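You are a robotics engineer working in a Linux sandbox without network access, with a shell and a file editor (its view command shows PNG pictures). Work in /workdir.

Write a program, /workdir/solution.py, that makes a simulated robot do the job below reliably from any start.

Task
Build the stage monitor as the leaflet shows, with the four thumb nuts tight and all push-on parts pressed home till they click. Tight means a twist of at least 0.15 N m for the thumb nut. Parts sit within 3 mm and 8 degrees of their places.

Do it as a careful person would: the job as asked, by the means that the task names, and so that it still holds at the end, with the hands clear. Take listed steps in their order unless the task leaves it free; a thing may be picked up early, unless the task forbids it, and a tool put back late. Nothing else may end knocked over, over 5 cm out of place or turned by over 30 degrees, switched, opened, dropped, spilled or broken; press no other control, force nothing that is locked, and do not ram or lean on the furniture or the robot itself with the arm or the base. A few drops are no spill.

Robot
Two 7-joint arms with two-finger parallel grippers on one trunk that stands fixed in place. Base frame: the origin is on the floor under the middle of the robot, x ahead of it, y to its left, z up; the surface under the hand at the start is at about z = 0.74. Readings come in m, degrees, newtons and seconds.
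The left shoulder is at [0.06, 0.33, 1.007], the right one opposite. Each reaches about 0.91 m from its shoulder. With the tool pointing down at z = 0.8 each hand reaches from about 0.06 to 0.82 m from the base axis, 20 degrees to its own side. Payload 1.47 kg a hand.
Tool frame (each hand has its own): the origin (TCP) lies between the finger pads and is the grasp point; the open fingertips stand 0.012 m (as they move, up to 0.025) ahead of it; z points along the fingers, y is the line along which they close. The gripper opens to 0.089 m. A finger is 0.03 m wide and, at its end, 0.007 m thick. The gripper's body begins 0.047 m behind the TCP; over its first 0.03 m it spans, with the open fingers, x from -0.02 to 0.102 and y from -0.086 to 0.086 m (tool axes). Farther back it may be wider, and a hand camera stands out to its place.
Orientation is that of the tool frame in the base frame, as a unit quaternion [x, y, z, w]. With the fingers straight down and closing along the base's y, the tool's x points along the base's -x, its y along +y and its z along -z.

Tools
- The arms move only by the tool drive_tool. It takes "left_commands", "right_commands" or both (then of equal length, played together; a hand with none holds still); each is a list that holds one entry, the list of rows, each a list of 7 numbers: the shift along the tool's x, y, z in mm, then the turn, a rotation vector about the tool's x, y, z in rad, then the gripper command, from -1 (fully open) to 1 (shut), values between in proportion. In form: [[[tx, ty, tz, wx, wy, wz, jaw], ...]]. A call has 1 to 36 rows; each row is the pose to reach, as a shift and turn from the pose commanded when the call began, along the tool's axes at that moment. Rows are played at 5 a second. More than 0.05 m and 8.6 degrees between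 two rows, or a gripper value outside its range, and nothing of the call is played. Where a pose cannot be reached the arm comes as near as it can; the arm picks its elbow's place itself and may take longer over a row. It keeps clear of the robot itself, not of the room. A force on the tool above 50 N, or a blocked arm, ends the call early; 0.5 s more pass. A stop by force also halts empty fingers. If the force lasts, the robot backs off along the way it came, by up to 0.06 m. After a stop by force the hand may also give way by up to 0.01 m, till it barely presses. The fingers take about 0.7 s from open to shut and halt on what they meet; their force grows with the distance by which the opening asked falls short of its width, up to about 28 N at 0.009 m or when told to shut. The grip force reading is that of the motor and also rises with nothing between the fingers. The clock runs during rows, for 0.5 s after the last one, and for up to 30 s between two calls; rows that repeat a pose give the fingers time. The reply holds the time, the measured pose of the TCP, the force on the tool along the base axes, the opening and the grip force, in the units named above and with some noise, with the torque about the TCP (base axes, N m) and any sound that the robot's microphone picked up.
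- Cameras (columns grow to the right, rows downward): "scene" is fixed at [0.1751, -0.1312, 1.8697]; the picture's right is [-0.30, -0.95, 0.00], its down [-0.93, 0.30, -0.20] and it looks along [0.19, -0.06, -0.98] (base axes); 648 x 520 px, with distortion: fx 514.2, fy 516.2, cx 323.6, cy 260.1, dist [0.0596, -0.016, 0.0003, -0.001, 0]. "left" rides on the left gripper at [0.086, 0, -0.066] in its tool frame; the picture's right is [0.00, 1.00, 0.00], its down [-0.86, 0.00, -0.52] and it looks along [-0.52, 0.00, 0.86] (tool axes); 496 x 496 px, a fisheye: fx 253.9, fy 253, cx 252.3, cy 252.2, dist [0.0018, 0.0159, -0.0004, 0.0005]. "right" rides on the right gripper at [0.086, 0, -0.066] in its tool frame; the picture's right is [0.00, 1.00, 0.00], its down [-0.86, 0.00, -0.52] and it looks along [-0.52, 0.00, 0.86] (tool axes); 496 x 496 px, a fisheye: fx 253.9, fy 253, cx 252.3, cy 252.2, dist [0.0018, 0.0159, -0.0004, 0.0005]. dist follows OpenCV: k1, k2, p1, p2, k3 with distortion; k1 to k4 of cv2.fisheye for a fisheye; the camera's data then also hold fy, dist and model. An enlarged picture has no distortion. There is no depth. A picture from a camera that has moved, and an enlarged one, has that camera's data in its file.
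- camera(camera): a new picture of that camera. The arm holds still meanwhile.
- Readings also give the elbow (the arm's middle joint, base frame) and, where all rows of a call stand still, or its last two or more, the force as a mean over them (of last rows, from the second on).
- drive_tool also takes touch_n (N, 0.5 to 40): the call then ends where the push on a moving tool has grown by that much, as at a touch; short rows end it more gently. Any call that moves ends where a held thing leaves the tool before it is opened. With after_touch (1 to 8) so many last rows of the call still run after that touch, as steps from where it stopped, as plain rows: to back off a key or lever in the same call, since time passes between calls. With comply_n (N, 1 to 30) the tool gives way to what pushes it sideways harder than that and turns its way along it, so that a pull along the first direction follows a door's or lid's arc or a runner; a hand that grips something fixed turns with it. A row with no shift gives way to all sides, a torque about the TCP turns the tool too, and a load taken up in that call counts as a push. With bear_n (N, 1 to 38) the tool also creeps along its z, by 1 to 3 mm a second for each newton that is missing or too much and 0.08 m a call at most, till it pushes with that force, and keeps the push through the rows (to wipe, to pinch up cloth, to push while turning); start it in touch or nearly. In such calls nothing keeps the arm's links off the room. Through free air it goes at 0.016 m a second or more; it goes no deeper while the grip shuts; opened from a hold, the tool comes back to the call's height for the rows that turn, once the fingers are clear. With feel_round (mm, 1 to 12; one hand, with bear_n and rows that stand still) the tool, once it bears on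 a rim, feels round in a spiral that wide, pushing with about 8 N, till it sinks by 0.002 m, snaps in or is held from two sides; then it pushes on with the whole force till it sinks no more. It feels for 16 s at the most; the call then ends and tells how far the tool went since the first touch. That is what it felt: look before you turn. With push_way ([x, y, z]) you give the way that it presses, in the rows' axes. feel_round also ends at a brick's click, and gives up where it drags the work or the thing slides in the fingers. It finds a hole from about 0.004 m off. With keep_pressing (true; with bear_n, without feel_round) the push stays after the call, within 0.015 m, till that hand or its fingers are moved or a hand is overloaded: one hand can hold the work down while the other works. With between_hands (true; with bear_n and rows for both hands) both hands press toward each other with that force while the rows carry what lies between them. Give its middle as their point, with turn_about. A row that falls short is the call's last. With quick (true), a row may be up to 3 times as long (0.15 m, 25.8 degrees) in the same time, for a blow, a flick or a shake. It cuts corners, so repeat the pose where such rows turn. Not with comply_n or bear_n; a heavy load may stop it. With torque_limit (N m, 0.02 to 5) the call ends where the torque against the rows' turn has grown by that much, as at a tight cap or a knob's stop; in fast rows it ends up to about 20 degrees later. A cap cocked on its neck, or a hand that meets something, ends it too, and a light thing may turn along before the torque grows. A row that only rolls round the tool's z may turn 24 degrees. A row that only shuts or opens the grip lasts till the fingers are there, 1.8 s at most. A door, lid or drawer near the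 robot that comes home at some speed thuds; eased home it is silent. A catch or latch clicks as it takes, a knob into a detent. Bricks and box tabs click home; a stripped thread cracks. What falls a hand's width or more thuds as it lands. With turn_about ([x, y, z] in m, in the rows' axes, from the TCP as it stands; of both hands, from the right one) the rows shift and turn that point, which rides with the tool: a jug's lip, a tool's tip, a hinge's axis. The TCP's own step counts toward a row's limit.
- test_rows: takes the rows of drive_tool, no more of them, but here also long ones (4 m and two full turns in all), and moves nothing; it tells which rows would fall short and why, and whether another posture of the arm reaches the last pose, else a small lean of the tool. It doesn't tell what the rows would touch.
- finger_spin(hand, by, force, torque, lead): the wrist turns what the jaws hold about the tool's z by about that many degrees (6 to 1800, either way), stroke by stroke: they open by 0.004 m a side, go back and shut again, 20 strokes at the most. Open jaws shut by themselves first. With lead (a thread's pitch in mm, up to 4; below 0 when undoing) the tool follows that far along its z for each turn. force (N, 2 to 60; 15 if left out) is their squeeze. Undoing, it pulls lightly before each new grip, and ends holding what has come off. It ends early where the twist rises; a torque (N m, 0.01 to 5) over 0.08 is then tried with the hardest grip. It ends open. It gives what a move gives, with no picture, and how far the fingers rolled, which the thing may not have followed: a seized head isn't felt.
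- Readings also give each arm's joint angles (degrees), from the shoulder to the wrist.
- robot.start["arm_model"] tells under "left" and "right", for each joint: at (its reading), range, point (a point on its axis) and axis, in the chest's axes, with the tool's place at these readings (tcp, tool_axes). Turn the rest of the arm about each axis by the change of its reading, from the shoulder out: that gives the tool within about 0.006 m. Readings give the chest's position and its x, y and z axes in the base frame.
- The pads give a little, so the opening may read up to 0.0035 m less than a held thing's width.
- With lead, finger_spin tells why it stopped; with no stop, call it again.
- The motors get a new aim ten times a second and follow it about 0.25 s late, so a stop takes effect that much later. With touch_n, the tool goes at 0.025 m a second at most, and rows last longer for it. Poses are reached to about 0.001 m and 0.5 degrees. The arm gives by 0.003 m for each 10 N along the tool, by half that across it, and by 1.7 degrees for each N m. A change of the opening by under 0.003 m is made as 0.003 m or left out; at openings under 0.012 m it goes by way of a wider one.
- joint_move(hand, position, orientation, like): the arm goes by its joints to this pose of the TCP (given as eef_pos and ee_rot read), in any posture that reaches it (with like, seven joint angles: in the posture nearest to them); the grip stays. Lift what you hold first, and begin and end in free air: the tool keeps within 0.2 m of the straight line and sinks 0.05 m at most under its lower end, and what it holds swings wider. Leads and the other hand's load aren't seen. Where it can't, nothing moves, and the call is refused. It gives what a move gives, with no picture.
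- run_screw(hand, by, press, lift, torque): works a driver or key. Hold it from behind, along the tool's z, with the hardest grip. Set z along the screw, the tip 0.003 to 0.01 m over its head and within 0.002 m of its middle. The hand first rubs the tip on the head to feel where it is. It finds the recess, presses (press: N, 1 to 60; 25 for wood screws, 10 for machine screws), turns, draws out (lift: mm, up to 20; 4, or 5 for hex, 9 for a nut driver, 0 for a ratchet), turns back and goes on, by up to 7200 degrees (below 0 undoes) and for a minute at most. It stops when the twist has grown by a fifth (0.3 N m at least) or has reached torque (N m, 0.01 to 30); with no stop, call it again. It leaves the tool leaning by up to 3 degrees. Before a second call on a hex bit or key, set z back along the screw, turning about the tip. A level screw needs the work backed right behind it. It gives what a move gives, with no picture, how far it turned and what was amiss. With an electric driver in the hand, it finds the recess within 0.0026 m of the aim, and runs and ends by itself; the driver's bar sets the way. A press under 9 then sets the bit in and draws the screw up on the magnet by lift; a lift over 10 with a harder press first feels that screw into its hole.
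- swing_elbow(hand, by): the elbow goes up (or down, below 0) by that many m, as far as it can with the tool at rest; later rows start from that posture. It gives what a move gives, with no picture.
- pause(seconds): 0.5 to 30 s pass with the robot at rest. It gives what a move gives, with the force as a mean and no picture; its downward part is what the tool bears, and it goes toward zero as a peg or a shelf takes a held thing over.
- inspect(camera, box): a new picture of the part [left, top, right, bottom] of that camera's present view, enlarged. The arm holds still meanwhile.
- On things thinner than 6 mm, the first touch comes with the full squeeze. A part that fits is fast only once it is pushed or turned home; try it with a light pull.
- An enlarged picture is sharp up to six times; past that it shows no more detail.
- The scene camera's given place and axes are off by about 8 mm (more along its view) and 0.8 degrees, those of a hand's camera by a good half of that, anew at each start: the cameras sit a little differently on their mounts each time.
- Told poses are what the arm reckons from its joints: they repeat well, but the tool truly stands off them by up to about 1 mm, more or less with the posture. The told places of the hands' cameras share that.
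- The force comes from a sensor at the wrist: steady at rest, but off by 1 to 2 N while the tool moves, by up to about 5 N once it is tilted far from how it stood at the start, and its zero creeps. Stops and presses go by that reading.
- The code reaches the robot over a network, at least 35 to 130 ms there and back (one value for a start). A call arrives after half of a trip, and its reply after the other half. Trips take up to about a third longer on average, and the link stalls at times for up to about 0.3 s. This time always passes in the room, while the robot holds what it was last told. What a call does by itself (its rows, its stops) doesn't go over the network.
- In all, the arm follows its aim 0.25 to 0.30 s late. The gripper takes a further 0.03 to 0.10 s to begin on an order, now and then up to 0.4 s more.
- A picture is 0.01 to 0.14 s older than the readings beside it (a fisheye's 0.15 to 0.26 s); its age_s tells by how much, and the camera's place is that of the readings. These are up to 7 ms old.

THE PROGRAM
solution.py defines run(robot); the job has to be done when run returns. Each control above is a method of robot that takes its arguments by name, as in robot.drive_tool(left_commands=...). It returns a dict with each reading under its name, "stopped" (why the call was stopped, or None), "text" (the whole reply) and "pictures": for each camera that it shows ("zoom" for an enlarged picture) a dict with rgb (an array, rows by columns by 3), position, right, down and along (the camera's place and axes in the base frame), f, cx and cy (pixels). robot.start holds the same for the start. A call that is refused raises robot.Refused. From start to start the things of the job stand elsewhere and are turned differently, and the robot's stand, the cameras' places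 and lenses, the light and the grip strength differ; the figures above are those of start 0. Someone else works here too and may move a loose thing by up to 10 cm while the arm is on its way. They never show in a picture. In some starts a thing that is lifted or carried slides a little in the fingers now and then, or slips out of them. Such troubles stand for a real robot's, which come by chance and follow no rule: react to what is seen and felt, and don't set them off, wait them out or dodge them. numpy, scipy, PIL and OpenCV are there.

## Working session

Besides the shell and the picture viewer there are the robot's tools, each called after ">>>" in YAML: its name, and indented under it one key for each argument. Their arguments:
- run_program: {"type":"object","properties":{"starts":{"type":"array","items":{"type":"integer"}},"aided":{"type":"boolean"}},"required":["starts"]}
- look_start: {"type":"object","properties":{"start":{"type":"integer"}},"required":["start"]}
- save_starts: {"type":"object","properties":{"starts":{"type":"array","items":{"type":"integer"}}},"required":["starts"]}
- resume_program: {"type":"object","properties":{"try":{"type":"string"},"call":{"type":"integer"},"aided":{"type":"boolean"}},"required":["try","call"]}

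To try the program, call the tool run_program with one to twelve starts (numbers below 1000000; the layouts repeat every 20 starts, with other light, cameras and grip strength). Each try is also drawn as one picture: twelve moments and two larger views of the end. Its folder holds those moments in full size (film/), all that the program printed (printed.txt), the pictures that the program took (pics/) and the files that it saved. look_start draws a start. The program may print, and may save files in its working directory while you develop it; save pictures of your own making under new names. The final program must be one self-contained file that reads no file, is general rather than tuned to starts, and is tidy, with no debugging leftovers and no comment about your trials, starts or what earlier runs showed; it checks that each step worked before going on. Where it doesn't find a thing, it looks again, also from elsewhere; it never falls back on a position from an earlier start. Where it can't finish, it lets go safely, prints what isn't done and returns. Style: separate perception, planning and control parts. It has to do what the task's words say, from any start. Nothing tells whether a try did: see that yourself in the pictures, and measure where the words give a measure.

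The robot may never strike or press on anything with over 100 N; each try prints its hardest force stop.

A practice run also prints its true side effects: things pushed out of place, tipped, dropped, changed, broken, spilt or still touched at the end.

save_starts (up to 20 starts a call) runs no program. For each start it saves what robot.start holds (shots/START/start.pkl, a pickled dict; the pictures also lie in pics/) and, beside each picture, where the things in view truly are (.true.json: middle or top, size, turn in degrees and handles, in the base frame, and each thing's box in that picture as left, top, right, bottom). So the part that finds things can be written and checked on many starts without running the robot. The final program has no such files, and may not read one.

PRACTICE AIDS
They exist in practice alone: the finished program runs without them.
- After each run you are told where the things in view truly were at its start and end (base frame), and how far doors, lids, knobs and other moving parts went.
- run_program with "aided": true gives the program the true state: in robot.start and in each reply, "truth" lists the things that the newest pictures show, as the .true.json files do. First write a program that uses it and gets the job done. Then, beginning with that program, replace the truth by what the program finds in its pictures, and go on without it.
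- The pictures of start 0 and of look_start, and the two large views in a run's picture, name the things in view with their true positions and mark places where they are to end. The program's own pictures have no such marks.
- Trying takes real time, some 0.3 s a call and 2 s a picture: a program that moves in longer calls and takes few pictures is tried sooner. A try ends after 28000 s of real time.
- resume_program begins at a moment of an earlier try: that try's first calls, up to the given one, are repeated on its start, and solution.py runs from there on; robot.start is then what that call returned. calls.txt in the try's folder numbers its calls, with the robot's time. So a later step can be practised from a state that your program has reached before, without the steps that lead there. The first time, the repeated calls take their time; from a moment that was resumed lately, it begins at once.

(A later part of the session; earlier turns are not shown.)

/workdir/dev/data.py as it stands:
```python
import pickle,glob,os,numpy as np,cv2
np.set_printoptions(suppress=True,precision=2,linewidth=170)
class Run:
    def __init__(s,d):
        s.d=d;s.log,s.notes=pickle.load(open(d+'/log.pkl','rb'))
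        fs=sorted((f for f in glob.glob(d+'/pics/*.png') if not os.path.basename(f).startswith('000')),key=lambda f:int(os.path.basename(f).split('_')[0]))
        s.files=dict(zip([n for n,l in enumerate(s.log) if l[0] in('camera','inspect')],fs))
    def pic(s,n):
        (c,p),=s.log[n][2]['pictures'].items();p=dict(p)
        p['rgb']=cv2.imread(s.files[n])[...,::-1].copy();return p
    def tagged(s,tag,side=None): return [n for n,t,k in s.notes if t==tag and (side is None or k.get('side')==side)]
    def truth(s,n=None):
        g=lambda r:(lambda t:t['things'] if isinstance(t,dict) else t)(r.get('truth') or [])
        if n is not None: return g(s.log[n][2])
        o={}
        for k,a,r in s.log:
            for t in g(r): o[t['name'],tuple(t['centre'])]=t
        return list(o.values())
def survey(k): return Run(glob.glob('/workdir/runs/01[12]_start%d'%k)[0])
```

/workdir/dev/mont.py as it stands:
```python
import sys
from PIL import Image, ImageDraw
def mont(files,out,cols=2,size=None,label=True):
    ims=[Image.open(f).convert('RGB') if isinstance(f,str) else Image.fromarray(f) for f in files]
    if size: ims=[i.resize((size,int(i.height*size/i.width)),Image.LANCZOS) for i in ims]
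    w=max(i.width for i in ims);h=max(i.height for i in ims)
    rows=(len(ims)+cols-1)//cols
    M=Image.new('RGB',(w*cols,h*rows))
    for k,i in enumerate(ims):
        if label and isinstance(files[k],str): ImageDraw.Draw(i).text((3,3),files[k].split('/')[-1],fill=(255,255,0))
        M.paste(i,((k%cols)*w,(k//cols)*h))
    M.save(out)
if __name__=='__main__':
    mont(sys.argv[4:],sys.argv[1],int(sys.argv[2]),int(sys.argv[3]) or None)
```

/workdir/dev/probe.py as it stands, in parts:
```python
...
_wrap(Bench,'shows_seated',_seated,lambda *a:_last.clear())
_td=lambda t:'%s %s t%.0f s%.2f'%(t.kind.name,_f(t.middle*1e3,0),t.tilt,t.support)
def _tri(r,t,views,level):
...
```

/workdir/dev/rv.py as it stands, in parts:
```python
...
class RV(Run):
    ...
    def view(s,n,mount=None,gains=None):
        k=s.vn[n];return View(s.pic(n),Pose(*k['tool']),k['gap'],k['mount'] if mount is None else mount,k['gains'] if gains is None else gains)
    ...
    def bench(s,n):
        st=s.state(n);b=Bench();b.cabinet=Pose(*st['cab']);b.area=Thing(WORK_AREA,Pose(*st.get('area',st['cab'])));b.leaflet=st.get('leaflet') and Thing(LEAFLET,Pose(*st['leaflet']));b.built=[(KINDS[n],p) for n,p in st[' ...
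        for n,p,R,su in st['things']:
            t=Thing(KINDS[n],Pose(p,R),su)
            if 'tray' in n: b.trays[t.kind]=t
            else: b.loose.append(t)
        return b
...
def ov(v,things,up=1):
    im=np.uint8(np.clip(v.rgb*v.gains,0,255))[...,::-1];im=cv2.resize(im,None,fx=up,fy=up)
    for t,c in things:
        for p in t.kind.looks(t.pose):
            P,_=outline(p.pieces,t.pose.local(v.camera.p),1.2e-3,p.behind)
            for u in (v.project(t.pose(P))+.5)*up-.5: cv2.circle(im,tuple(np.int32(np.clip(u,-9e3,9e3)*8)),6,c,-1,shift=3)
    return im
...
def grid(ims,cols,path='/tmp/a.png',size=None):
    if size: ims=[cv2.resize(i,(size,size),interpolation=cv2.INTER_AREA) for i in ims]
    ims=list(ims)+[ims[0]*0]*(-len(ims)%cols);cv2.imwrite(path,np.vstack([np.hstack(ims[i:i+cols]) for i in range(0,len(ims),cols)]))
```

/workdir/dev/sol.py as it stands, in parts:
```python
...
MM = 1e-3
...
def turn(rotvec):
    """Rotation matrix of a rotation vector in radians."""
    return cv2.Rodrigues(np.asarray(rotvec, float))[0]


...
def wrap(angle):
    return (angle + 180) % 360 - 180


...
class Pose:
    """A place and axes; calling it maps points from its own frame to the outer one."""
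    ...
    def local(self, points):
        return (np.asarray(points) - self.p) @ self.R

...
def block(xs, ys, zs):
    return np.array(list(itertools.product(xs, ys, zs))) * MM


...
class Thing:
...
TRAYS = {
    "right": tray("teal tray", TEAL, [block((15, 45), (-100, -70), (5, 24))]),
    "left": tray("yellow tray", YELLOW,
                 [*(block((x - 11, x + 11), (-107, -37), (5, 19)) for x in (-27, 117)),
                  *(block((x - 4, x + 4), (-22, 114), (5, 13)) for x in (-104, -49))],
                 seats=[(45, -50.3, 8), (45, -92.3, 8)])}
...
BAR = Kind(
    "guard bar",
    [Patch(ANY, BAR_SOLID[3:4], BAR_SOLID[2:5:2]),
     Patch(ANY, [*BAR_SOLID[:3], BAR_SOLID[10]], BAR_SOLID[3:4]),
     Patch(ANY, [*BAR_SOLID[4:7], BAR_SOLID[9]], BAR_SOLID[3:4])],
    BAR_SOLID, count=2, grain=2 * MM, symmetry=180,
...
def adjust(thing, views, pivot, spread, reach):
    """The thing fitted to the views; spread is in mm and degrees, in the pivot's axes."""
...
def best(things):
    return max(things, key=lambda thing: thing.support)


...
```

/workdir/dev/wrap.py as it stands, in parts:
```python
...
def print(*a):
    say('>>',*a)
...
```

```bash
cd /workdir; cat dev/drop.py dev/spoil.py; cat /tmp/x.py; cat dev/wrap.py; ls dev; cat dev/resume* 2>/dev/null | head -40
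```

```text
# ---------------------------------------------------------------- dev: forced drops
_D=dict(armed=False,step=None,rng=None)
_lower=Carrier.lower
def _lower2(c,pose,joints):
    if _D['rng'] is None: _D['rng']=np.random.default_rng(int(abs(Logged.me.start['left_eef_pos'][0]*1e4+Logged.me.start['right_eef_pos'][1]*1e7)))
    key=len(c.bench.built),c.load.kind.name
    if key!=_D['step']:
        _D['step']=key
        if _D['rng'].random()<DROP_P.get(c.load.kind.name,.6): _D['armed']=c.load
    return _lower(c,pose,joints)
Carrier.lower=_lower2
_follow=Hand.follow
def _follow2(h,poses):
    load,_D['armed']=_D['armed'],False
    if not load: return _follow(h,poses)
    cut=min(int(_D['rng'].integers(3,13)),len(poses)-1);poses=poses[:cut+1]
    steps=[h.aim.inverse()@p for p in poses];jaw=float(np.clip(1-2*(load.move.grip.width+.006)/FULL_GAP,-1,1))
    rows=[[*(s.p/MM).tolist(),*Rotation.from_matrix(s.R).as_rotvec().tolist(),1. if i<cut-1 else jaw] for i,s in enumerate(steps)]
    h.order('drive_tool',poses[-1],**{h.side+'_commands':[rows]})
    h.drive([h.aim]*2)
    say('DROPPED',_td(load.thing),'row',cut,'gap %.1f'%(h.gap*1e3))
    raise Mishap('dropped on purpose')
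Hand.follow=_follow2
def _build(s):
    if not s.persist("looking round",s.scout.get_bearings): return
    for step in list(s.to_do):
        if _tm.time()-Logged.me.w0>WALL: return say('OUT OF TIME')
        t=Logged.me.t
        if s.persist(step[0].name,s.fit,*step): s.to_do.remove(step);say('STEP OK',step[0].name,'%.0f'%(Logged.me.t-t))
        else:
            say('STEP FAILED',step[0].name,'%.0f'%(Logged.me.t-t));s.persist('letting go',s.stand_clear)
            if step not in s.bench.built:
                if step[0] in (GASKET,WOOFER): return
                step[0].count-=1
Builder.build=_build
_find=Scout.find
def _find2(s,*a):
    if _tm.time()-Logged.me.w0>WALL+300: raise Mishap('out of time')
    return _find(s,*a)
Scout.find=_find2

# ---------------------------------------------------------------- dev: turn parts over on purpose
_is_rev=is_reversed
_MODE=[None]
def is_reversed(thing,view):
    r=_is_rev(thing,view)
    if thing.kind.mouth: say('reversed?',r,'t%.0f'%thing.tilt,'slant %.0f'%angle_between(thing.pose.axis,view.camera.p-thing.middle),'mode',_MODE[0])
    return {None:r,'blind':False,'wrong':not r}[_MODE[0]]
def _spoil(s,kind,place):
    b,c=s.bench,s.carrier;_D['step']=len(b.built),kind.name
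    if _D['rng'] is None: _D['rng']=np.random.default_rng(1)
    s.scout.find([kind]);t=b.of_kind(kind)[0];b.forget(t);u=t.reversed;b.loose.append(u);_MODE[0]='blind'
    c.rearrange([u],b.seat(place));say('SPOILT lying')
    if _D['rng'].random()<.35: return
    for _ in range(3):
        ly=[t for t in b.of_kind(kind) if 45<t.tilt<135]
        if not ly: return
        _MODE[0]='wrong'
        try: c.rearrange(ly,b.seat(place));say('SPOILT flat');return
        except Mishap as m:
            say('spoil',m)
            if 'other way' not in str(m): raise
_fit0=Builder.fit;_spoilt=set()
def _fit1(s,kind,place):
    if kind.mouth and kind not in _spoilt:
        _spoilt.add(kind)
        try: _spoil(s,kind,place)
        finally: _MODE[0]=None
        s.bench.loose=[t for t in s.bench.loose if t.kind is not kind or t.tilt<135]
        if kind is NUT:
            odd=min(s.bench.of_kind(NUT),key=lambda t:np.linalg.norm(t.middle-s.bench.last_seen));_ok=Bench.of_kind
            s.bench.of_kind=lambda k:[t for t in _ok(s.bench,k) if k is not NUT or np.linalg.norm(t.middle-s.bench.last_seen)<.05] or _ok(s.bench,k)
    r=_fit0(s,kind,place)
    s.bench.__dict__.pop('of_kind',None)
    return r
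Builder.fit=_fit1
_init0=Builder.__init__
def _init1(s,robot):
    _init0(s,robot);s.to_do=[st for K in PLAN for st in s.to_do if st[0] is K]
Builder.__init__=_init1
Builder.TRIES=7;WALL=4600;DROP_P={'gasket':0,'woofer':0,'thumb nut':.3,'bumper':.6,'fuse':.7,'level knob':.3}
PLAN=[GASKET,WOOFER,FUSE,NUT,BUMPER,KNOB]


# ---------------------------------------------------------------- dev logging
import pickle as _pk, time as _tm, traceback as _tb
class Logged:
    def __init__(s,r):
        s._r=r;s.start=r.start;s.Refused=r.Refused;s.n=0;s.t=r.start['t'];s.log=[('start',{},s.strip(r.start))];s.f=open('log.txt','w');s.w0=_tm.time();s.notes=[]
        Logged.me=s
    def strip(s,r):
        o={k:v for k,v in r.items() if k!='pictures'}
        o['pictures']={c:{k:v for k,v in p.items() if k!='rgb'} for c,p in r.get('pictures',{}).items()}
        return o
    def say(s,*a): s.f.write('# '+' '.join(map(str,a))+'\n');s.f.flush()
    def note(s,tag,**kw): s.notes.append((s.n,tag,kw))
    def save(s,end=True):
        _pk.dump((s.log,s.notes),open('log.pkl','wb'));end and s.say('wall %.0f sim %.0f calls %d'%(_tm.time()-s.w0,s.t,s.n))
    def __getattr__(s,k):
        def f(**kw):
            try: r=getattr(s._r,k)(**kw)
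            except s.Refused as e:
                s.say('REFUSED',k,str(e)[:300]);raise
            s.n+=1;s.t=r.get('t',s.t);s.log.append((k,kw,s.strip(r)))
            if k not in('camera','inspect'):
                h=kw.get('hand') or ('left' if 'left_commands' in kw else 'right')
                ex=[l[:200] for l in r['text'].split('\n') if not l.startswith(('left_','right_','chest','t:','stops so far','stopped in row','truth')) and 'joints allow' not in l]
                st=r['stopped'];st='' if not st else 'TOUCH' if 'changed' in st else st[:110]
                R=Rotation.from_quat(r[h+'_ee_rot']).as_matrix() if h+'_ee_rot' in r else None
                if R is not None: s.f.write('%d %.0f %s %s p %s h%.0f t%.0f F %s gap %.1f %s %s %s\n'%(s.n,s.t,h[0],k[:5],np.round(np.array(r[h+'_eef_pos'])*1e3,1).tolist(),bearing(R[:,0]),angle_between(R[:,2],-UP),np.round(r[h+'_contact_force']).astype(int).tolist(),r[h+'_finger_gap']*1e3,{a:b for a,b in kw.items() if a not in('hand','position','orientation','like','left_commands','right_commands')} or '',st,ex or ''));s.f.flush()
            return r
        return f
def say(*a): Logged.me.say(*a)
def note(tag,**kw): Logged.me.note(tag,**kw)
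_inner=run
_print=print
def print(*a):
    say('>>',*a)
def run(robot):
    robot=Logged(robot)
    try: _inner(robot)
    except Exception:
        say(_tb.format_exc());_print(_tb.format_exc())
    finally: robot.save()
ba.py
base.py
benches.pkl
build.sh
cal.pkl
data.py
draw.py
drop.py
drops.py
ed.py
exp_collect.py
exp_shape.py
fake.py
mont.py
probe.py
py
rv.py
showlog.sh
sol.py
spoil.py
src_016
t_bar.py
t_board.py
t_cab.py
t_cal.py
t_dims.py
t_dims2.py
t_hm.py
t_match.py
t_mos.py
t_plan.py
t_relay.py
t_seat.py
t_show.py
t_survey.py
t_tmp.py
t_tray.py
t_ver.py
vis.py
wrap.py
```

```bash
cd /workdir; grep -a 'DROPPED\|left the tool\|slipped' runs/02[345]_*/log.txt | grep -a '# ' | cut -c1-200 | grep -a -i 'bar' ; cat src/a_geometry.py | sed -n 1,112p
```

```text
runs/025_start155/log.txt:# >> guard bar: the left hand's move ended early: stopped in row 4 (left hand): the held thing left the tool; the commanded pose is now the measured one
runs/025_start158/log.txt:# >> guard bar: the left hand's move ended early: stopped in row 4 (left hand): the held thing left the tool; the commanded pose is now the measured one
"""Builds the stage monitor of the leaflet with a two-armed robot.

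Sections: geometry, the things of the job, perception, planning, control, the job.
Lengths are in metres and angles in degrees unless a name or a factor says otherwise.
"""
import itertools
from contextlib import suppress
from dataclasses import dataclass, replace
from functools import cache, cached_property

import cv2
import numpy as np
from scipy import ndimage
from scipy.spatial import ConvexHull
from scipy.spatial.transform import Rotation

# ======================================================================================
# Geometry
# ======================================================================================

MM = 1e-3
UP = np.array([0.0, 0.0, 1.0])


def unit(vectors):
    vectors = np.asarray(vectors, float)
    return vectors / np.maximum(np.linalg.norm(vectors, axis=-1, keepdims=True), 1e-12)


def turn(rotvec):
    """Rotation matrix of a rotation vector in radians."""
    return cv2.Rodrigues(np.asarray(rotvec, float))[0]


def turn_z(angle):
    return turn(UP * np.radians(angle))


def turn_onto(a, b):
    """The shortest rotation that takes the direction a to the direction b."""
    axis = np.cross(a, b)
    if np.linalg.norm(axis) < 1e-9:
        axis = np.cross(a, np.roll(a, 1) + [0.3, -0.2, 0.1])
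    return turn(unit(axis) * np.radians(angle_between(a, b)))


def angle_between(a, b):
    return np.degrees(np.arccos(np.clip(unit(a) @ unit(b), -1, 1)))


def bearing(vector):
    return np.degrees(np.arctan2(vector[1], vector[0]))


def wrap(angle):
    return (angle + 180) % 360 - 180


def facing(heading, tilt=0.0, roll=0.0):
    """Tool axes with the fingers down and the camera's side toward the heading.

    A positive tilt raises the camera's side; roll leans the tool along its closing line.
    """
    down = turn_z(heading) @ np.diag([1.0, -1.0, -1.0])
    return down @ Rotation.from_euler("yx", [tilt, roll], degrees=True).as_matrix()


class Pose:
    """A place and axes; calling it maps points from its own frame to the outer one."""

    def __init__(self, p=(0, 0, 0), R=np.eye(3)):
        self.p, self.R = np.array(p, float), np.array(R, float)

    def __call__(self, points):
        return np.asarray(points) @ self.R.T + self.p

    def __matmul__(self, other):
        return Pose(self(other.p), self.R @ other.R)

    def local(self, points):
        return (np.asarray(points) - self.p) @ self.R

    def inverse(self):
        return Pose(-self.p @ self.R, self.R.T)

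    def shifted(self, shift):
        return Pose(self.p + shift, self.R)

    def at_height(self, z):
        return Pose([self.p[0], self.p[1], z], self.R)

    def nudged(self, twist):
        """Shifted by twist[:3] and turned by twist[3:], both along its own axes."""
        return self @ Pose(twist[:3], turn(twist[3:6]))

    @property
    def axis(self):
        return self.R[:, 2]

    @property
    def heading(self):
        return bearing(self.R[:, 0])


def line(start, goal, step, swing=8.0):
    """Evenly spaced poses that lead from start to goal."""
    twist = Rotation.from_matrix(start.R.T @ goal.R).as_rotvec()
    count = max(np.linalg.norm(goal.p - start.p) / step, np.degrees(np.linalg.norm(twist)) / swing)
    shares = np.linspace(0, 1, int(count) + 2)[1:]
    return [Pose(start.p + (goal.p - start.p) * s, start.R @ turn(twist * s)) for s in shares]
```

```bash
cd /workdir; cat dev/drops.py; grep -a 'DROPPED' runs/*/log.txt | grep -a -i 'bar' | cut -c1-160; echo; grep -a 'left the tool\|slipped out' runs/*/log.txt | grep -a '>>' | cut -c1-120
```

```text
import re,glob,sys,collections
T=collections.defaultdict(list)
for f in sorted(glob.glob('/workdir/runs/%s_start*/log.txt'%sys.argv[1])):
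    s=f.split('start')[1].split('/')[0];L=[l[2:].rstrip() for l in open(f,errors='ignore') if l.startswith('# ')];blk=[];o=[]
    for l in L:
        blk.append(l)
        if l.startswith('STEP'):
            d=[x for x in blk if x.startswith('DROPPED')];ms=[x.split(': ',1)[1][:38] for x in blk if x.startswith('>>') and 'on purpose' not in x]
            k=' '.join(l.split()[2:-1]);ok='OK' in l
            if d: T[k].append((s,ok,int(l.split()[-1])))
            if ms or not ok: print(s,l,'row'+d[0].split('row')[1][:3] if d else 'NO DROP',ms)
            blk=[]
    print(s,'--',[l for l in L if l.startswith(('OUT','wall','Trace'))])
for k,v in T.items(): print(k,'%d/%d'%(sum(x[1] for x in v),len(v)),sorted(x[2] for x in v if x[1]))
runs/020_start80/log.txt:# DROPPED guard bar [469 -54 886] t1 s1.00 row 3 gap 0.0
runs/020_start86/log.txt:# DROPPED guard bar [539 -216 899] t0 s1.00 row 10 gap 0.0

runs/016_start1/log.txt:# >> tweeter: the right hand stopped in row 6 (right hand): the held thing left the tool; the co
runs/016_start1/log.txt:# >> tweeter: the right hand stopped in row 4 (right hand): the held thing left the tool; the co
runs/016_start7/log.txt:# >> port tube: the right hand stopped in row 10 (right hand): the held thing left the tool; the
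runs/017_start20/log.txt:# >> tweeter: the right hand's move ended early: stopped in row 2 (right hand): the held thing 
runs/017_start20/log.txt:# >> tweeter: the right hand's move ended early: stopped in row 2 (right hand): the held thing 
runs/017_start21/log.txt:# >> tweeter: the right hand's move ended early: stopped in row 5 (right hand): the held thing 
runs/017_start21/log.txt:# >> tweeter: the right hand's move ended early: stopped in row 2 (right hand): the held thing 
runs/017_start22/log.txt:# >> tweeter: the right hand's move ended early: stopped in row 2 (right hand): the held thing 
runs/017_start22/log.txt:# >> tweeter: the right hand's move ended early: stopped in row 1 (right hand): the held thing 
runs/017_start29/log.txt:# >> tweeter: the right hand's move ended early: stopped in row 2 (right hand): the held thing 
runs/017_start29/log.txt:# >> tweeter: the right hand's move ended early: stopped in row 2 (right hand): the held thing 
runs/017_start30/log.txt:# >> tweeter: the right hand's move ended early: stopped in row 1 (right hand): the held thing 
runs/017_start32/log.txt:# >> tweeter: the right hand's move ended early: stopped in row 2 (right hand): the held thing 
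runs/017_start32/log.txt:# >> tweeter: the right hand's move ended early: stopped in row 2 (right hand): the held thing 
runs/017_start38/log.txt:# >> tweeter: the right hand's move ended early: stopped in row 2 (right hand): the held thing 
runs/017_start38/log.txt:# >> tweeter: the right hand's move ended early: stopped in row 2 (right hand): the held thing 
runs/018_start40/log.txt:# >> gasket: the left hand's move ended early: stopped in row 17 (left hand): the held thing le
runs/018_start47/log.txt:# >> gasket: the left hand's move ended early: stopped in row 16 (left hand): the held thing le
runs/018_start52/log.txt:# >> gasket: the left hand's move ended early: stopped in row 10 (left hand): the held thing le
runs/018_start53/log.txt:# >> gasket: the left hand's move ended early: stopped in row 18 (left hand): the held thing le
runs/018_start54/log.txt:# >> letting go: the left hand's move ended early: stopped in row 18 (left hand): the held thin
runs/018_start58/log.txt:# >> gasket: the left hand's move ended early: stopped in row 7 (left hand): the held thing lef
runs/018_start58/log.txt:# >> gasket: the left hand's move ended early: stopped in row 27 (left hand): the held thing le
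runs/019_start62/log.txt:# >> woofer: the left hand's move ended early: stopped in row 7 (left hand): the held thing lef
runs/020_start85/log.txt:# >> tweeter: the right hand's move ended early: stopped in row 7 (right hand): the held thing 
runs/021_start108/log.txt:# >> gasket: the left hand's move ended early: stopped in row 15 (left hand): the held thing l
runs/021_start97/log.txt:# >> bumper: the right hand's move ended early: stopped in row 5 (right hand): the held thing l
runs/023_start122/log.txt:# >> gasket: the left hand's move ended early: stopped in row 9 (left hand): the held thing le
runs/023_start122/log.txt:# >> gasket: the left hand's move ended early: stopped in row 5 (left hand): the held thing le
runs/024_start110/log.txt:# >> woofer: the left hand's move ended early: stopped in row 4 (left hand): the held thing le
runs/024_start113/log.txt:# >> gasket: the left hand's move ended early: stopped in row 7 (left hand): the held thing le
runs/024_start114/log.txt:# >> gasket: the left hand's move ended early: stopped in row 7 (left hand): the held thing le
runs/024_start114/log.txt:# >> gasket: the left hand's move ended early: stopped in row 14 (left hand): the held thing l
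runs/024_start115/log.txt:# >> gasket: the left hand's move ended early: stopped in row 4 (left hand): the held thing le
runs/024_start118/log.txt:# >> gasket: the left hand's move ended early: stopped in row 10 (left hand): the held thing l
runs/025_start153/log.txt:# >> thumb nut: the right hand's move ended early: stopped in row 9 (right hand): the held thi
runs/025_start153/log.txt:# >> tweeter: the right hand's move ended early: stopped in row 4 (right hand): the held thing
runs/025_start155/log.txt:# >> guard bar: the left hand's move ended early: stopped in row 4 (left hand): the held thing
runs/025_start158/log.txt:# >> guard bar: the left hand's move ended early: stopped in row 4 (left hand): the held thing
runs/025_start160/log.txt:# >> woofer: the left hand's move ended early: stopped in row 5 (left hand): the held thing le
```

```bash
cd /workdir; grep -a '' runs/025_start158/log.txt | awk '/==== guard bar/{f=1} f' | grep -a '^# ' | cut -c1-200 | grep -av 'fit cabinet' | head -120
```

```text
# ==== guard bar (0, 39, -11) call 523 t 1340
# PICK l [515 -15 771] t0 c1.6(g0.2 p0.0 u1.3) gap20 h0/1 t0/0 lift0.0
# sight guard bar [530] s0.77 [-0.8 -0.3 0.1] [0.0 -0.1 -0.1] at [514.3 -15.4 771.0] t0
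# sight guard bar [530, 535] s0.79 [0.1 -0.1 0.1] [0.1 0.1 0.0] at [514.4 -15.5 771.1] t0
#    feel 5 short -0.6 side [-0.0 -0.3] 
# >> guard bar: the left hand's move ended early: stopped in row 4 (left hand): the held thing left the tool; the commanded pose is now the measured one
# LETGO guard bar [508 -61 851] t0 s1.00 above aim -1.4
# ==== guard bar (0, 39, -11) call 540 t 1369
# admit guard bar [515 -58 771] t0 s0.95
# admit guard bar [515 -58 771] t0 s0.96
# search [0.51 -0.06 0.74] 80s missing ['guard bar'] weak []
# admit guard bar [514 -58 771] t0 s0.94
# admit guard bar [514 -58 771] t0 s0.93
# study guard bar [515 -29 751] t94 s0.59 [574, 578, 582] -> guard bar [515 -58 771] t1 s0.76 24.9s
# admit guard bar [515 -58 771] t1 s0.76
# study guard bar [515 -29 751] t94 s0.56 [586, 590, 594] -> guard bar [515 -58 771] t1 s0.83 28.0s
# admit guard bar [515 -58 771] t1 s0.83
# search [0.51 -0.06 0.74] 136s missing ['guard bar'] weak []
# admit guard bar [515 -58 771] t0 s0.83
# study guard bar [517 -35 756] t71 s0.59 [607, 611, 615] -> guard bar [515 -58 772] t1 s0.78 24.0s
# admit guard bar [515 -58 772] t1 s0.78
# search [0.47 0.06 0.74] 59s missing ['guard bar'] weak []
# admit guard bar [515 -58 771] t0 s0.81
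# study guard bar [514 -39 762] t129 s0.55 [630, 634, 638] -> guard bar [515 -58 771] t1 s0.82 24.6s
# admit guard bar [515 -58 771] t1 s0.82
# search [0.47 0.03 0.74] 71s missing ['guard bar'] weak []
# admit guard bar [514 -58 771] t0 s0.88
# study guard bar [522 -40 756] t70 s0.53 [649, 653, 657] -> guard bar [515 -58 772] t1 s0.77 26.3s
# admit guard bar [515 -58 772] t1 s0.77
# search [0.37 0.18 0.74] 56s missing ['guard bar'] weak []
# admit guard bar [514 -57 771] t0 s0.85
# study guard bar [521 -46 751] t93 s0.72 [673, 677, 681] -> guard bar [515 -58 771] t1 s0.83 25.4s
# admit guard bar [515 -58 771] t1 s0.83
# search [0.57 0.18 0.74] 76s missing ['guard bar'] weak []
# admit guard bar [515 -58 771] t0 s0.83
# admit guard bar [515 -58 771] t0 s0.86
# study guard bar [745 -266 757] t135 s0.71 [702, 706, 710] -> guard bar [755 -278 771] t3 s0.50 23.4s
# study guard bar [762 -177 757] t131 s0.61 [716, 720, 724] -> guard bar [785 -207 749] t97 s0.49 22.6s
# search [0.61 -0.07 0.74] 125s missing ['guard bar'] weak []
# admit guard bar [516 -58 771] t0 s0.83
# admit guard bar [516 -58 771] t0 s0.85
# study guard bar [520 -32 751] t92 s0.52 [739, 743, 747] -> guard bar [515 -58 771] t1 s0.78 23.7s
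# admit guard bar [515 -58 771] t1 s0.78
# search [0.33 -0.07 0.74] 79s missing ['guard bar'] weak []
# admit guard bar [515 -58 771] t0 s0.86
# study guard bar [521 -30 751] t93 s0.54 [763, 767, 771] -> guard bar [517 -58 771] t1 s0.68 24.2s
# admit guard bar [517 -58 771] t1 s0.68
# search [0.47 0.03 0.74] 73s missing ['guard bar'] weak []
# study guard bar [749 -251 757] t134 s0.74 [797, 801, 805] -> guard bar [776 -244 747] t82 s0.49 25.5s
# study guard bar [481 -390 857] t129 s0.38 [811, 815, 819] -> guard bar [498 -415 859] t3 s0.32 23.6s
# search [0.49 -0.25 0.84] 140s missing ['guard bar'] weak []
# study guard bar [495 -390 857] t130 s0.38 [842, 846, 850] -> guard bar [503 -415 858] t2 s0.33 22.2s
# study guard bar [405 -202 857] t133 s0.35 [856, 860, 864] -> guard bar [404 -206 869] t6 s0.24 23.2s
# search [0.49 -0.25 0.84] 133s missing ['guard bar'] weak []
# search [0.34 -0.33 0.74] 52s missing ['guard bar'] weak []
# admit guard bar [517 -57 771] t0 s0.90
# admit guard bar [516 -57 771] t0 s0.88
# search [0.34 -0.19 0.74] 49s missing ['guard bar'] weak []
# study guard bar [413 -339 851] t107 s0.41 [902, 906, 910] -> guard bar [409 -322 881] t9 s0.39 22.4s
# study guard bar [413 -339 851] t108 s0.39 [914, 918, 922] -> guard bar [409 -323 881] t8 s0.38 22.9s
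# search [0.64 -0.30 0.74] 124s missing ['guard bar'] weak []
# admit guard bar [515 -57 771] t0 s0.93
# admit guard bar [515 -57 771] t0 s0.94
# study guard bar [575 14 756] t70 s0.47 [940, 944, 948] -> guard bar [596 24 767] t25 s0.26 24.0s
# search [0.64 -0.20 0.74] 91s missing ['guard bar'] weak []
# search [0.48 -0.60 0.74] 28s missing ['guard bar'] weak []
# search [0.48 -0.57 0.74] 30s missing ['guard bar'] weak []
# search [0.38 -0.72 0.74] 34s missing ['guard bar'] weak []
# search [0.58 -0.72 0.74] 27s missing ['guard bar'] weak []
# search [0.62 -0.47 0.74] 51s missing ['guard bar'] weak []
# search [0.34 -0.47 0.74] 24s missing ['guard bar'] weak []
# study guard bar [722 -414 757] t130 s0.46 [1020, 1024, 1028] -> guard bar [734 -402 764] t1 s0.47 23.5s
# search [0.48 -0.57 0.74] 69s missing ['guard bar'] weak []
# PICK l [515 -58 771] t0 c4.8(g2.4 p0.8 u1.5) gap20 h180/-179 t0/0 lift0.0
# sight guard bar [1035] s0.94 [0.4 -0.4 -0.0] [-0.0 0.1 -0.1] at [515.8 -57.9 771.0] t0
# sight guard bar [1035, 1040] s0.94 [-0.0 -0.0 0.3] [-0.0 0.0 -0.0] at [515.8 -57.9 771.3] t0
#    feel 5 short 0.2 side [0.1 -0.6] 
# sight_load guard bar [1047] s0.89 [-0.1 -0.1 -0.1] [-0.1 -0.1 0.2] at [487.9 -216.0 869.2] t0
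#    feel 4 short 3.1 side [0.9 -0.3] T
# LETGO guard bar [488 -217 854] t0 s1.00 above aim 1.6
# seated guard bar 1058 True s0.87 [0.1 -0.2 1.2] t0.2
#    feel 4 short 6.6 side [0.5 -0.0] T
# gauge 1.6 clicks 0
#    feel 4 short 5.4 side [-0.6 -0.2] T
# gauge 0.4 clicks 1
# seated guard bar 1068 True s0.82 [0.4 -0.0 0.5] t0.2
# ==== guard bar (0, 85, -11) call 1068 t 3481
# study guard bar [714 -413 757] t133 s0.79 [1094, 1098, 1102] -> guard bar [730 -419 768] t0 s0.55 23.8s
# study guard bar [731 -336 757] t133 s0.75 [1106, 1110, 1114] -> guard bar [751 -321 764] t1 s0.53 25.4s
# study guard bar [481 -384 857] t130 s0.42 [1118, 1122, 1126] -> guard bar [460 -409 873] t3 s0.22 23.9s
# search [0.49 -0.22 0.84] 164s missing ['guard bar'] weak []
# study guard bar [509 -21 751] t95 s0.58 [1151, 1155, 1159] -> guard bar [513 -26 766] t95 s0.76 25.3s
# admit guard bar [513 -26 766] t95 s0.76
# search [0.49 -0.22 0.84] 111s missing [] weak []
# PICK l [513 -26 766] t95 c0.0(g3.0 p3.0 u0.0) gap16 h-3/0 t0/45 lift0.0
# sight guard bar [1164] s0.76 [0.1 -0.3 -0.1] [-1.7 0.2 0.3] at [513.6 -26.7 765.4] t93
# sight guard bar [1164, 1169] s0.66 [0.2 -0.3 -0.1] [-0.8 0.7 0.3] at [513.8 -27.0 765.3] t92
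#    feel 5 short 0.2 side [-0.3 0.3] 
# sight_load guard bar [1175] s0.56 [-0.8 0.5 -0.0] [0.9 0.4 0.4] at [451.7 -0.2 955.2] t48
# hand_over guard bar [1181] s0.47 [-0.2 1.1 0.2] [0.4 -0.1 0.1] at [452.4 1.7 956.3] t49
#    feel 5 short 0.3 side [-0.5 0.3] 
# hand_over guard bar [1181, 1185] s0.47 [-0.3 0.4 0.5] [0.7 -0.2 0.0] at [452.8 2.1 955.9] t49
#    feel 5 short -0.1 side [0.4 -0.3] 
# sight_load guard bar [1196] s0.94 [0.8 0.1 -0.2] [0.0 1.2 -0.3] at [487.5 -169.5 869.6] t1
#    feel 4 short 3.5 side [0.3 -0.4] T
# LETGO guard bar [487 -170 854] t0 s1.00 above aim 2.1
# seated guard bar 1205 True s0.85 [0.4 0.0 2.2] t0.2
#    feel 4 short 6.9 side [0.3 -0.1] T
# gauge 1.9 clicks 0
#    feel 4 short 5.6 side [0.7 -0.3] T
# gauge 0.6 clicks 1
# seated guard bar 1217 True s0.87 [0.1 -0.5 0.4] t0.2
# ==== fuse (-66, -14, -18) call 1217 t 3928
# PICK r [477 -669 755] t88 c3.6(g2.5 p1.0 u0.0) gap42 h-110/-64 t15/15 lift0.0
# sight fuse [1222] s0.96 [-0.1 0.1 0.1] [-0.1 0.5 -0.2] at [476.6 -669.3 755.5] t88
# sight fuse [1222, 1227] s0.94 [-0.2 -0.4 -0.1] [-0.0 -0.1 0.4] at [476.4 -669.7 755.4] t88
#    feel 5 short 0.1 side [0.4 0.2] 
# SETDOWN [421.7 -572.4 752.9]
#    feel 4 short 6.0 side [0.2 -0.1] T
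# LETGO fuse [436 -565 755] t88 s1.00 above aim 2.0
```

```bash
cd /workdir; cat > /tmp/g.py <<'E'
from rv import *
import glob,pickle
seen={}
for d in sorted(glob.glob('/workdir/runs/02[1-5]_start*')):
    s=int(d.split('start')[1])
    if s%20 in seen: continue
    try: r=RV(d);b=r.bench(10**6)
    except Exception as e: continue
    seen[s%20]=1
    o=[]
    for side,sg in(('left',1),('right',-1)):
        t=b.trays[TRAYS[side]];c=b.cabinet.local(t.pose(block((-160,160),(-125,125),(0,))))*1e3
        near=c[np.argsort(sg*c[:,1])[:2]];near=near[np.argsort(near[:,0])]
        o.append('%s gap %s x %s dh %.0f'%(side,np.round(np.interp([-95,95],near[:,0],sg*near[:,1])-150),np.round(near[:,0]),wrap(t.pose.heading-b.cabinet.heading)))
    print(s%20,np.round(b.cabinet.p[:2],2),*o)
E
dev/py /tmp/g.py; sed -n 640,646p runs/025_start155/log.txt | cut -c1-250; cat > /tmp/h.py <<'E'
from rv import *
r=RV('025_start155')
for n in (497,498):
    k,kw,rep=r.log[n];print(n,k)
    if 'left_commands' in kw: print(np.round(kw['left_commands'][0],2)[:8])
    print(rep['text'][:600])
E
dev/py /tmp/h.py
```

```text
0 [ 0.44 -0.21] left gap [22. 26.] x [-159.  161.] dh 1 right gap [36. 34.] x [-177.  143.] dh 1
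1 [ 0.54 -0.21] left gap [20. 19.] x [-153.  167.] dh -0 right gap [38. 36.] x [-174.  146.] dh 0
2 [ 0.44 -0.2 ] left gap [25. 27.] x [-177.  143.] dh 1 right gap [38. 36.] x [-175.  145.] dh 1
3 [ 0.49 -0.2 ] left gap [34. 22.] x [-175.  144.] dh -4 right gap [37. 35.] x [-174.  146.] dh 0
4 [ 0.44 -0.26] left gap [25. 25.] x [-162.  158.] dh -0 right gap [34. 35.] x [-173.  147.] dh -0
5 [ 0.49 -0.26] left gap [21. 16.] x [-159.  161.] dh -2 right gap [35. 35.] x [-175.  145.] dh 0
6 [ 0.54 -0.25] left gap [31. 24.] x [-183.  137.] dh -2 right gap [35. 35.] x [-175.  145.] dh -0
7 [ 0.53 -0.3 ] left gap [45. 26.] x [-172.  147.] dh -6 right gap [39. 38.] x [-166.  154.] dh 0
8 [ 0.44 -0.16] left gap [21. 25.] x [-167.  153.] dh 1 right gap [35. 35.] x [-175.  145.] dh 0
16 [ 0.44 -0.21] left gap [34. 33.] x [-176.  144.] dh -0 right gap [35. 35.] x [-173.  147.] dh 0
17 [ 0.54 -0.26] left gap [35. 33.] x [-170.  150.] dh -1 right gap [34. 36.] x [-173.  147.] dh -0
19 [ 0.49 -0.2 ] left gap [29. 34.] x [-171.  149.] dh 1 right gap [36. 35.] x [-175.  145.] dh 0
10 [ 0.49 -0.2 ] left gap [36. 33.] x [-152.  168.] dh -1 right gap [37. 37.] x [-176.  144.] dh 0
11 [ 0.44 -0.15] left gap [44. 23.] x [-185.  133.] dh -6 right gap [37. 36.] x [-172.  148.] dh 0
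12 [ 0.44 -0.21] left gap [43. 25.] x [-181.  137.] dh -5 right gap [30. 33.] x [-175.  145.] dh -1
13 [ 0.44 -0.31] left gap [35. 20.] x [-166.  153.] dh -5 right gap [33. 34.] x [-171.  149.] dh -0
14 [ 0.44 -0.2 ] left gap [25. 30.] x [-174.  146.] dh 2 right gap [39. 36.] x [-177.  143.] dh 1
15 [ 0.44 -0.3 ] left gap [31. 20.] x [-197.  122.] dh -3 right gap [45. 41.] x [-170.  150.] dh 1
18 [ 0.49 -0.25] left gap [12. 13.] x [-180.  140.] dh 0 right gap [38. 36.] x [-173.  147.] dh 1
9 [ 0.53 -0.21] left gap [42. 26.] x [-149.  169.] dh -5 right gap [34. 35.] x [-171.  149.] dh -0
#    feel 5 short 0.4 side [-0.0 0.4] 
497 1356 l drive p [416.0, -85.4, 805.9] h176 t12 F [0, 0, 1] gap 9.2   
498 1358 l drive p [413.1, -127.3, 898.2] h177 t12 F [0, 0, 1] gap 0.0  stopped in row 4 (left hand): the held thing left the tool; the commanded pose is now the measured one 
# >> guard bar: the left hand's move ended early: stopped in row 4 (left hand): the held thing left the tool; the commanded pose is now the measured one
# LETGO guard bar [451 -129 863] t0 s1.00 above aim 11.2
499 1359 l drive p [413.0, -127.5, 898.7] h177 t12 F [0, 0, 0] gap 20.0   
500 1362 l drive p [412.8, -127.3, 938.4] h177 t12 F [0, 0, 0] gap 20.0 {'touch_n': 15}  
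497 drive_tool
[[0. 0. 0. 0. 0. 0. 1.]
 [0. 0. 0. 0. 0. 0. 1.]]
t: 1356.2
left_eef_pos: [0.416, -0.0854, 0.8059]
left_ee_rot: [0.038, 0.994, -0.003, 0.106]
left_contact_force: [-0.3, -0.2, 0.7]
left_mean force: [-0.11, -0.29, 0.74]
left_ft_torque: [0.09, 0.04, -0.02]
left_finger_gap: 0.0092
left_finger_force: 27.9
left_joint angles: [50.6, 22.9, 0.9, 118.0, -17.8, 32.0, -118.5]
left_elbow: [0.163, 0.2039, 1.2561]
right_eef_pos: [0.2999, -0.7343, 1.0501]
right_ee_rot: [0.0, 1.0, -0.001, 0.001]
right_contact_force: [-0.6, 0.2, -0.3]
right_mean force: [-0.68, 0.01, -0.31]
right_ft_torque: [-0.04, -0.09, 0.0]
right_finger_gap: 0.0456
right_finger_force: 0.1
ri
498 drive_tool
[[  -6.25   -0.01  -29.11    0.      0.      0.      1.  ]
 [ -11.06  -15.06  -51.34   -0.01   -0.     -0.01    1.  ]
 [ -15.87  -30.1   -73.58   -0.01   -0.01   -0.02    1.  ]
 [ -20.67  -45.15  -95.82   -0.01   -0.01   -0.02    1.  ]
 [ -23.72  -60.2  -109.84   -0.01   -0.01   -0.03    1.  ]
 [ -25.28  -75.24 -116.94   -0.02   -0.01   -0.04    1.  ]
 [ -26.36  -90.29 -121.81   -0.02   -0.01   -0.05    1.  ]
 [ -27.44 -105.33 -126.67   -0.02   -0.01   -0.05    1.  ]]
t: 1357.7
left_eef_pos: [0.4131, -0.1273, 0.8982]
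left_ee_rot: [0.026, 0.994, 0.0, 0.108]
left_contact_force: [-0.1, -0.5, 0.7]
left_ft_torque: [0.12, 0.01, 0.0]
left_finger_gap: 0.0
left_finger_force: 22.4
left_joint angles: [51.8, 19.4, 4.0, 105.8, -15.3, 48.4, -117.9]
left_elbow: [0.1479, 0.2121, 1.266]
right_eef_pos: [0.2999, -0.7343, 1.0501]
right_ee_rot: [-0.001, 1.0, -0.001, 0.002]
right_contact_force: [-0.7, 0.4, -0.4]
right_ft_torque: [-0.06, -0.11, 0.0]
right_finger_gap: 0.0456
right_finger_force: 0.0
right_joint angles: [-48.2, -2.1, -10.9, 105.6, -0.3, 76.2, 120.9]
right_elbow: [0.
```

```bash
cd /workdir; grep -a -i 'bar' runs/025_start155/printed.txt | head; ls /workdir/runs/025_start155/; cat > /tmp/f.py <<'E'
from rv import *
r=RV('025_start155');b=r.bench(500)
views=[r.view(n) for n in (544,548)]
UPK=replace(BAR,lying=())
res=[]
for tilt in (150,160,170,180):
  for dx in (0,5,10):
    # legs toward the wall (cabinet -y)
    R=b.cabinet.R@turn([np.radians(tilt),0,0])
    bow=b.cabinet((dx*MM,.162,-.095))
    t=Thing(UPK,Pose(bow-R@np.array([0,0,.041]),R))
    f=adjust(t,views,Pose(t.middle),(5,5,2,15,3,8),6*MM)
    f=adjust(f,views,Pose(f.middle),(5,5,2,15,3,8),3*MM)
    res.append(f);print(tilt,dx,np.round(t.pose.axis,2),'->',np.round(b.cabinet.local(f.middle)*1e3,1),np.round(f.pose.axis,2),'t%.0f s%.2f'%(f.tilt,f.support))
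f=best(res)
grid([ov(v,[(f,(0,255,0))],2) for v in views]+[ov(v,[],2) for v in views],2,size=700)
E
dev/py /tmp/f.py
```

```text
calls.txt
film
film.png
log.pkl
log.txt
pics
printed.txt
solution.py
150 0 [ 0.   -0.5  -0.87] -> [ -0.1 168.7 -79. ] [ 0.01 -0.57 -0.82] t145 s0.47
150 5 [ 0.   -0.5  -0.87] -> [  3.6 168.6 -79.3] [-0.   -0.57 -0.82] t145 s0.42
150 10 [ 0.   -0.5  -0.87] -> [  8.3 169.1 -79.5] [-0.01 -0.59 -0.81] t144 s0.39
160 0 [ 0.   -0.34 -0.94] -> [ -0.3 166.  -77.5] [ 0.01 -0.43 -0.9 ] t155 s0.49
160 5 [ 0.   -0.34 -0.94] -> [  3.  167.4 -78.2] [-0.   -0.48 -0.88] t151 s0.40
160 10 [ 0.   -0.34 -0.94] -> [  9.4 165.3 -77.5] [ 0.   -0.39 -0.92] t157 s0.50
170 0 [ 0.   -0.17 -0.98] -> [  0.1 164.5 -76.5] [ 0.02 -0.34 -0.94] t160 s0.49
170 5 [ 0.   -0.17 -0.98] -> [  4.3 164.6 -76.7] [ 0.01 -0.35 -0.94] t160 s0.48
170 10 [ 0.   -0.17 -0.98] -> [  9.3 164.  -76.3] [ 0.02 -0.31 -0.95] t162 s0.50
180 0 [ 0. -0. -1.] -> [  2.6 158.2 -76.2] [ 0.01  0.01 -1.  ] t179 s0.82
180 5 [ 0. -0. -1.] -> [  2.6 158.2 -76.2] [ 0.01  0.01 -1.  ] t179 s0.81
180 10 [ 0. -0. -1.] -> [ 10.4 161.1 -76.1] [ 0.01 -0.16 -0.99] t171 s0.59
```

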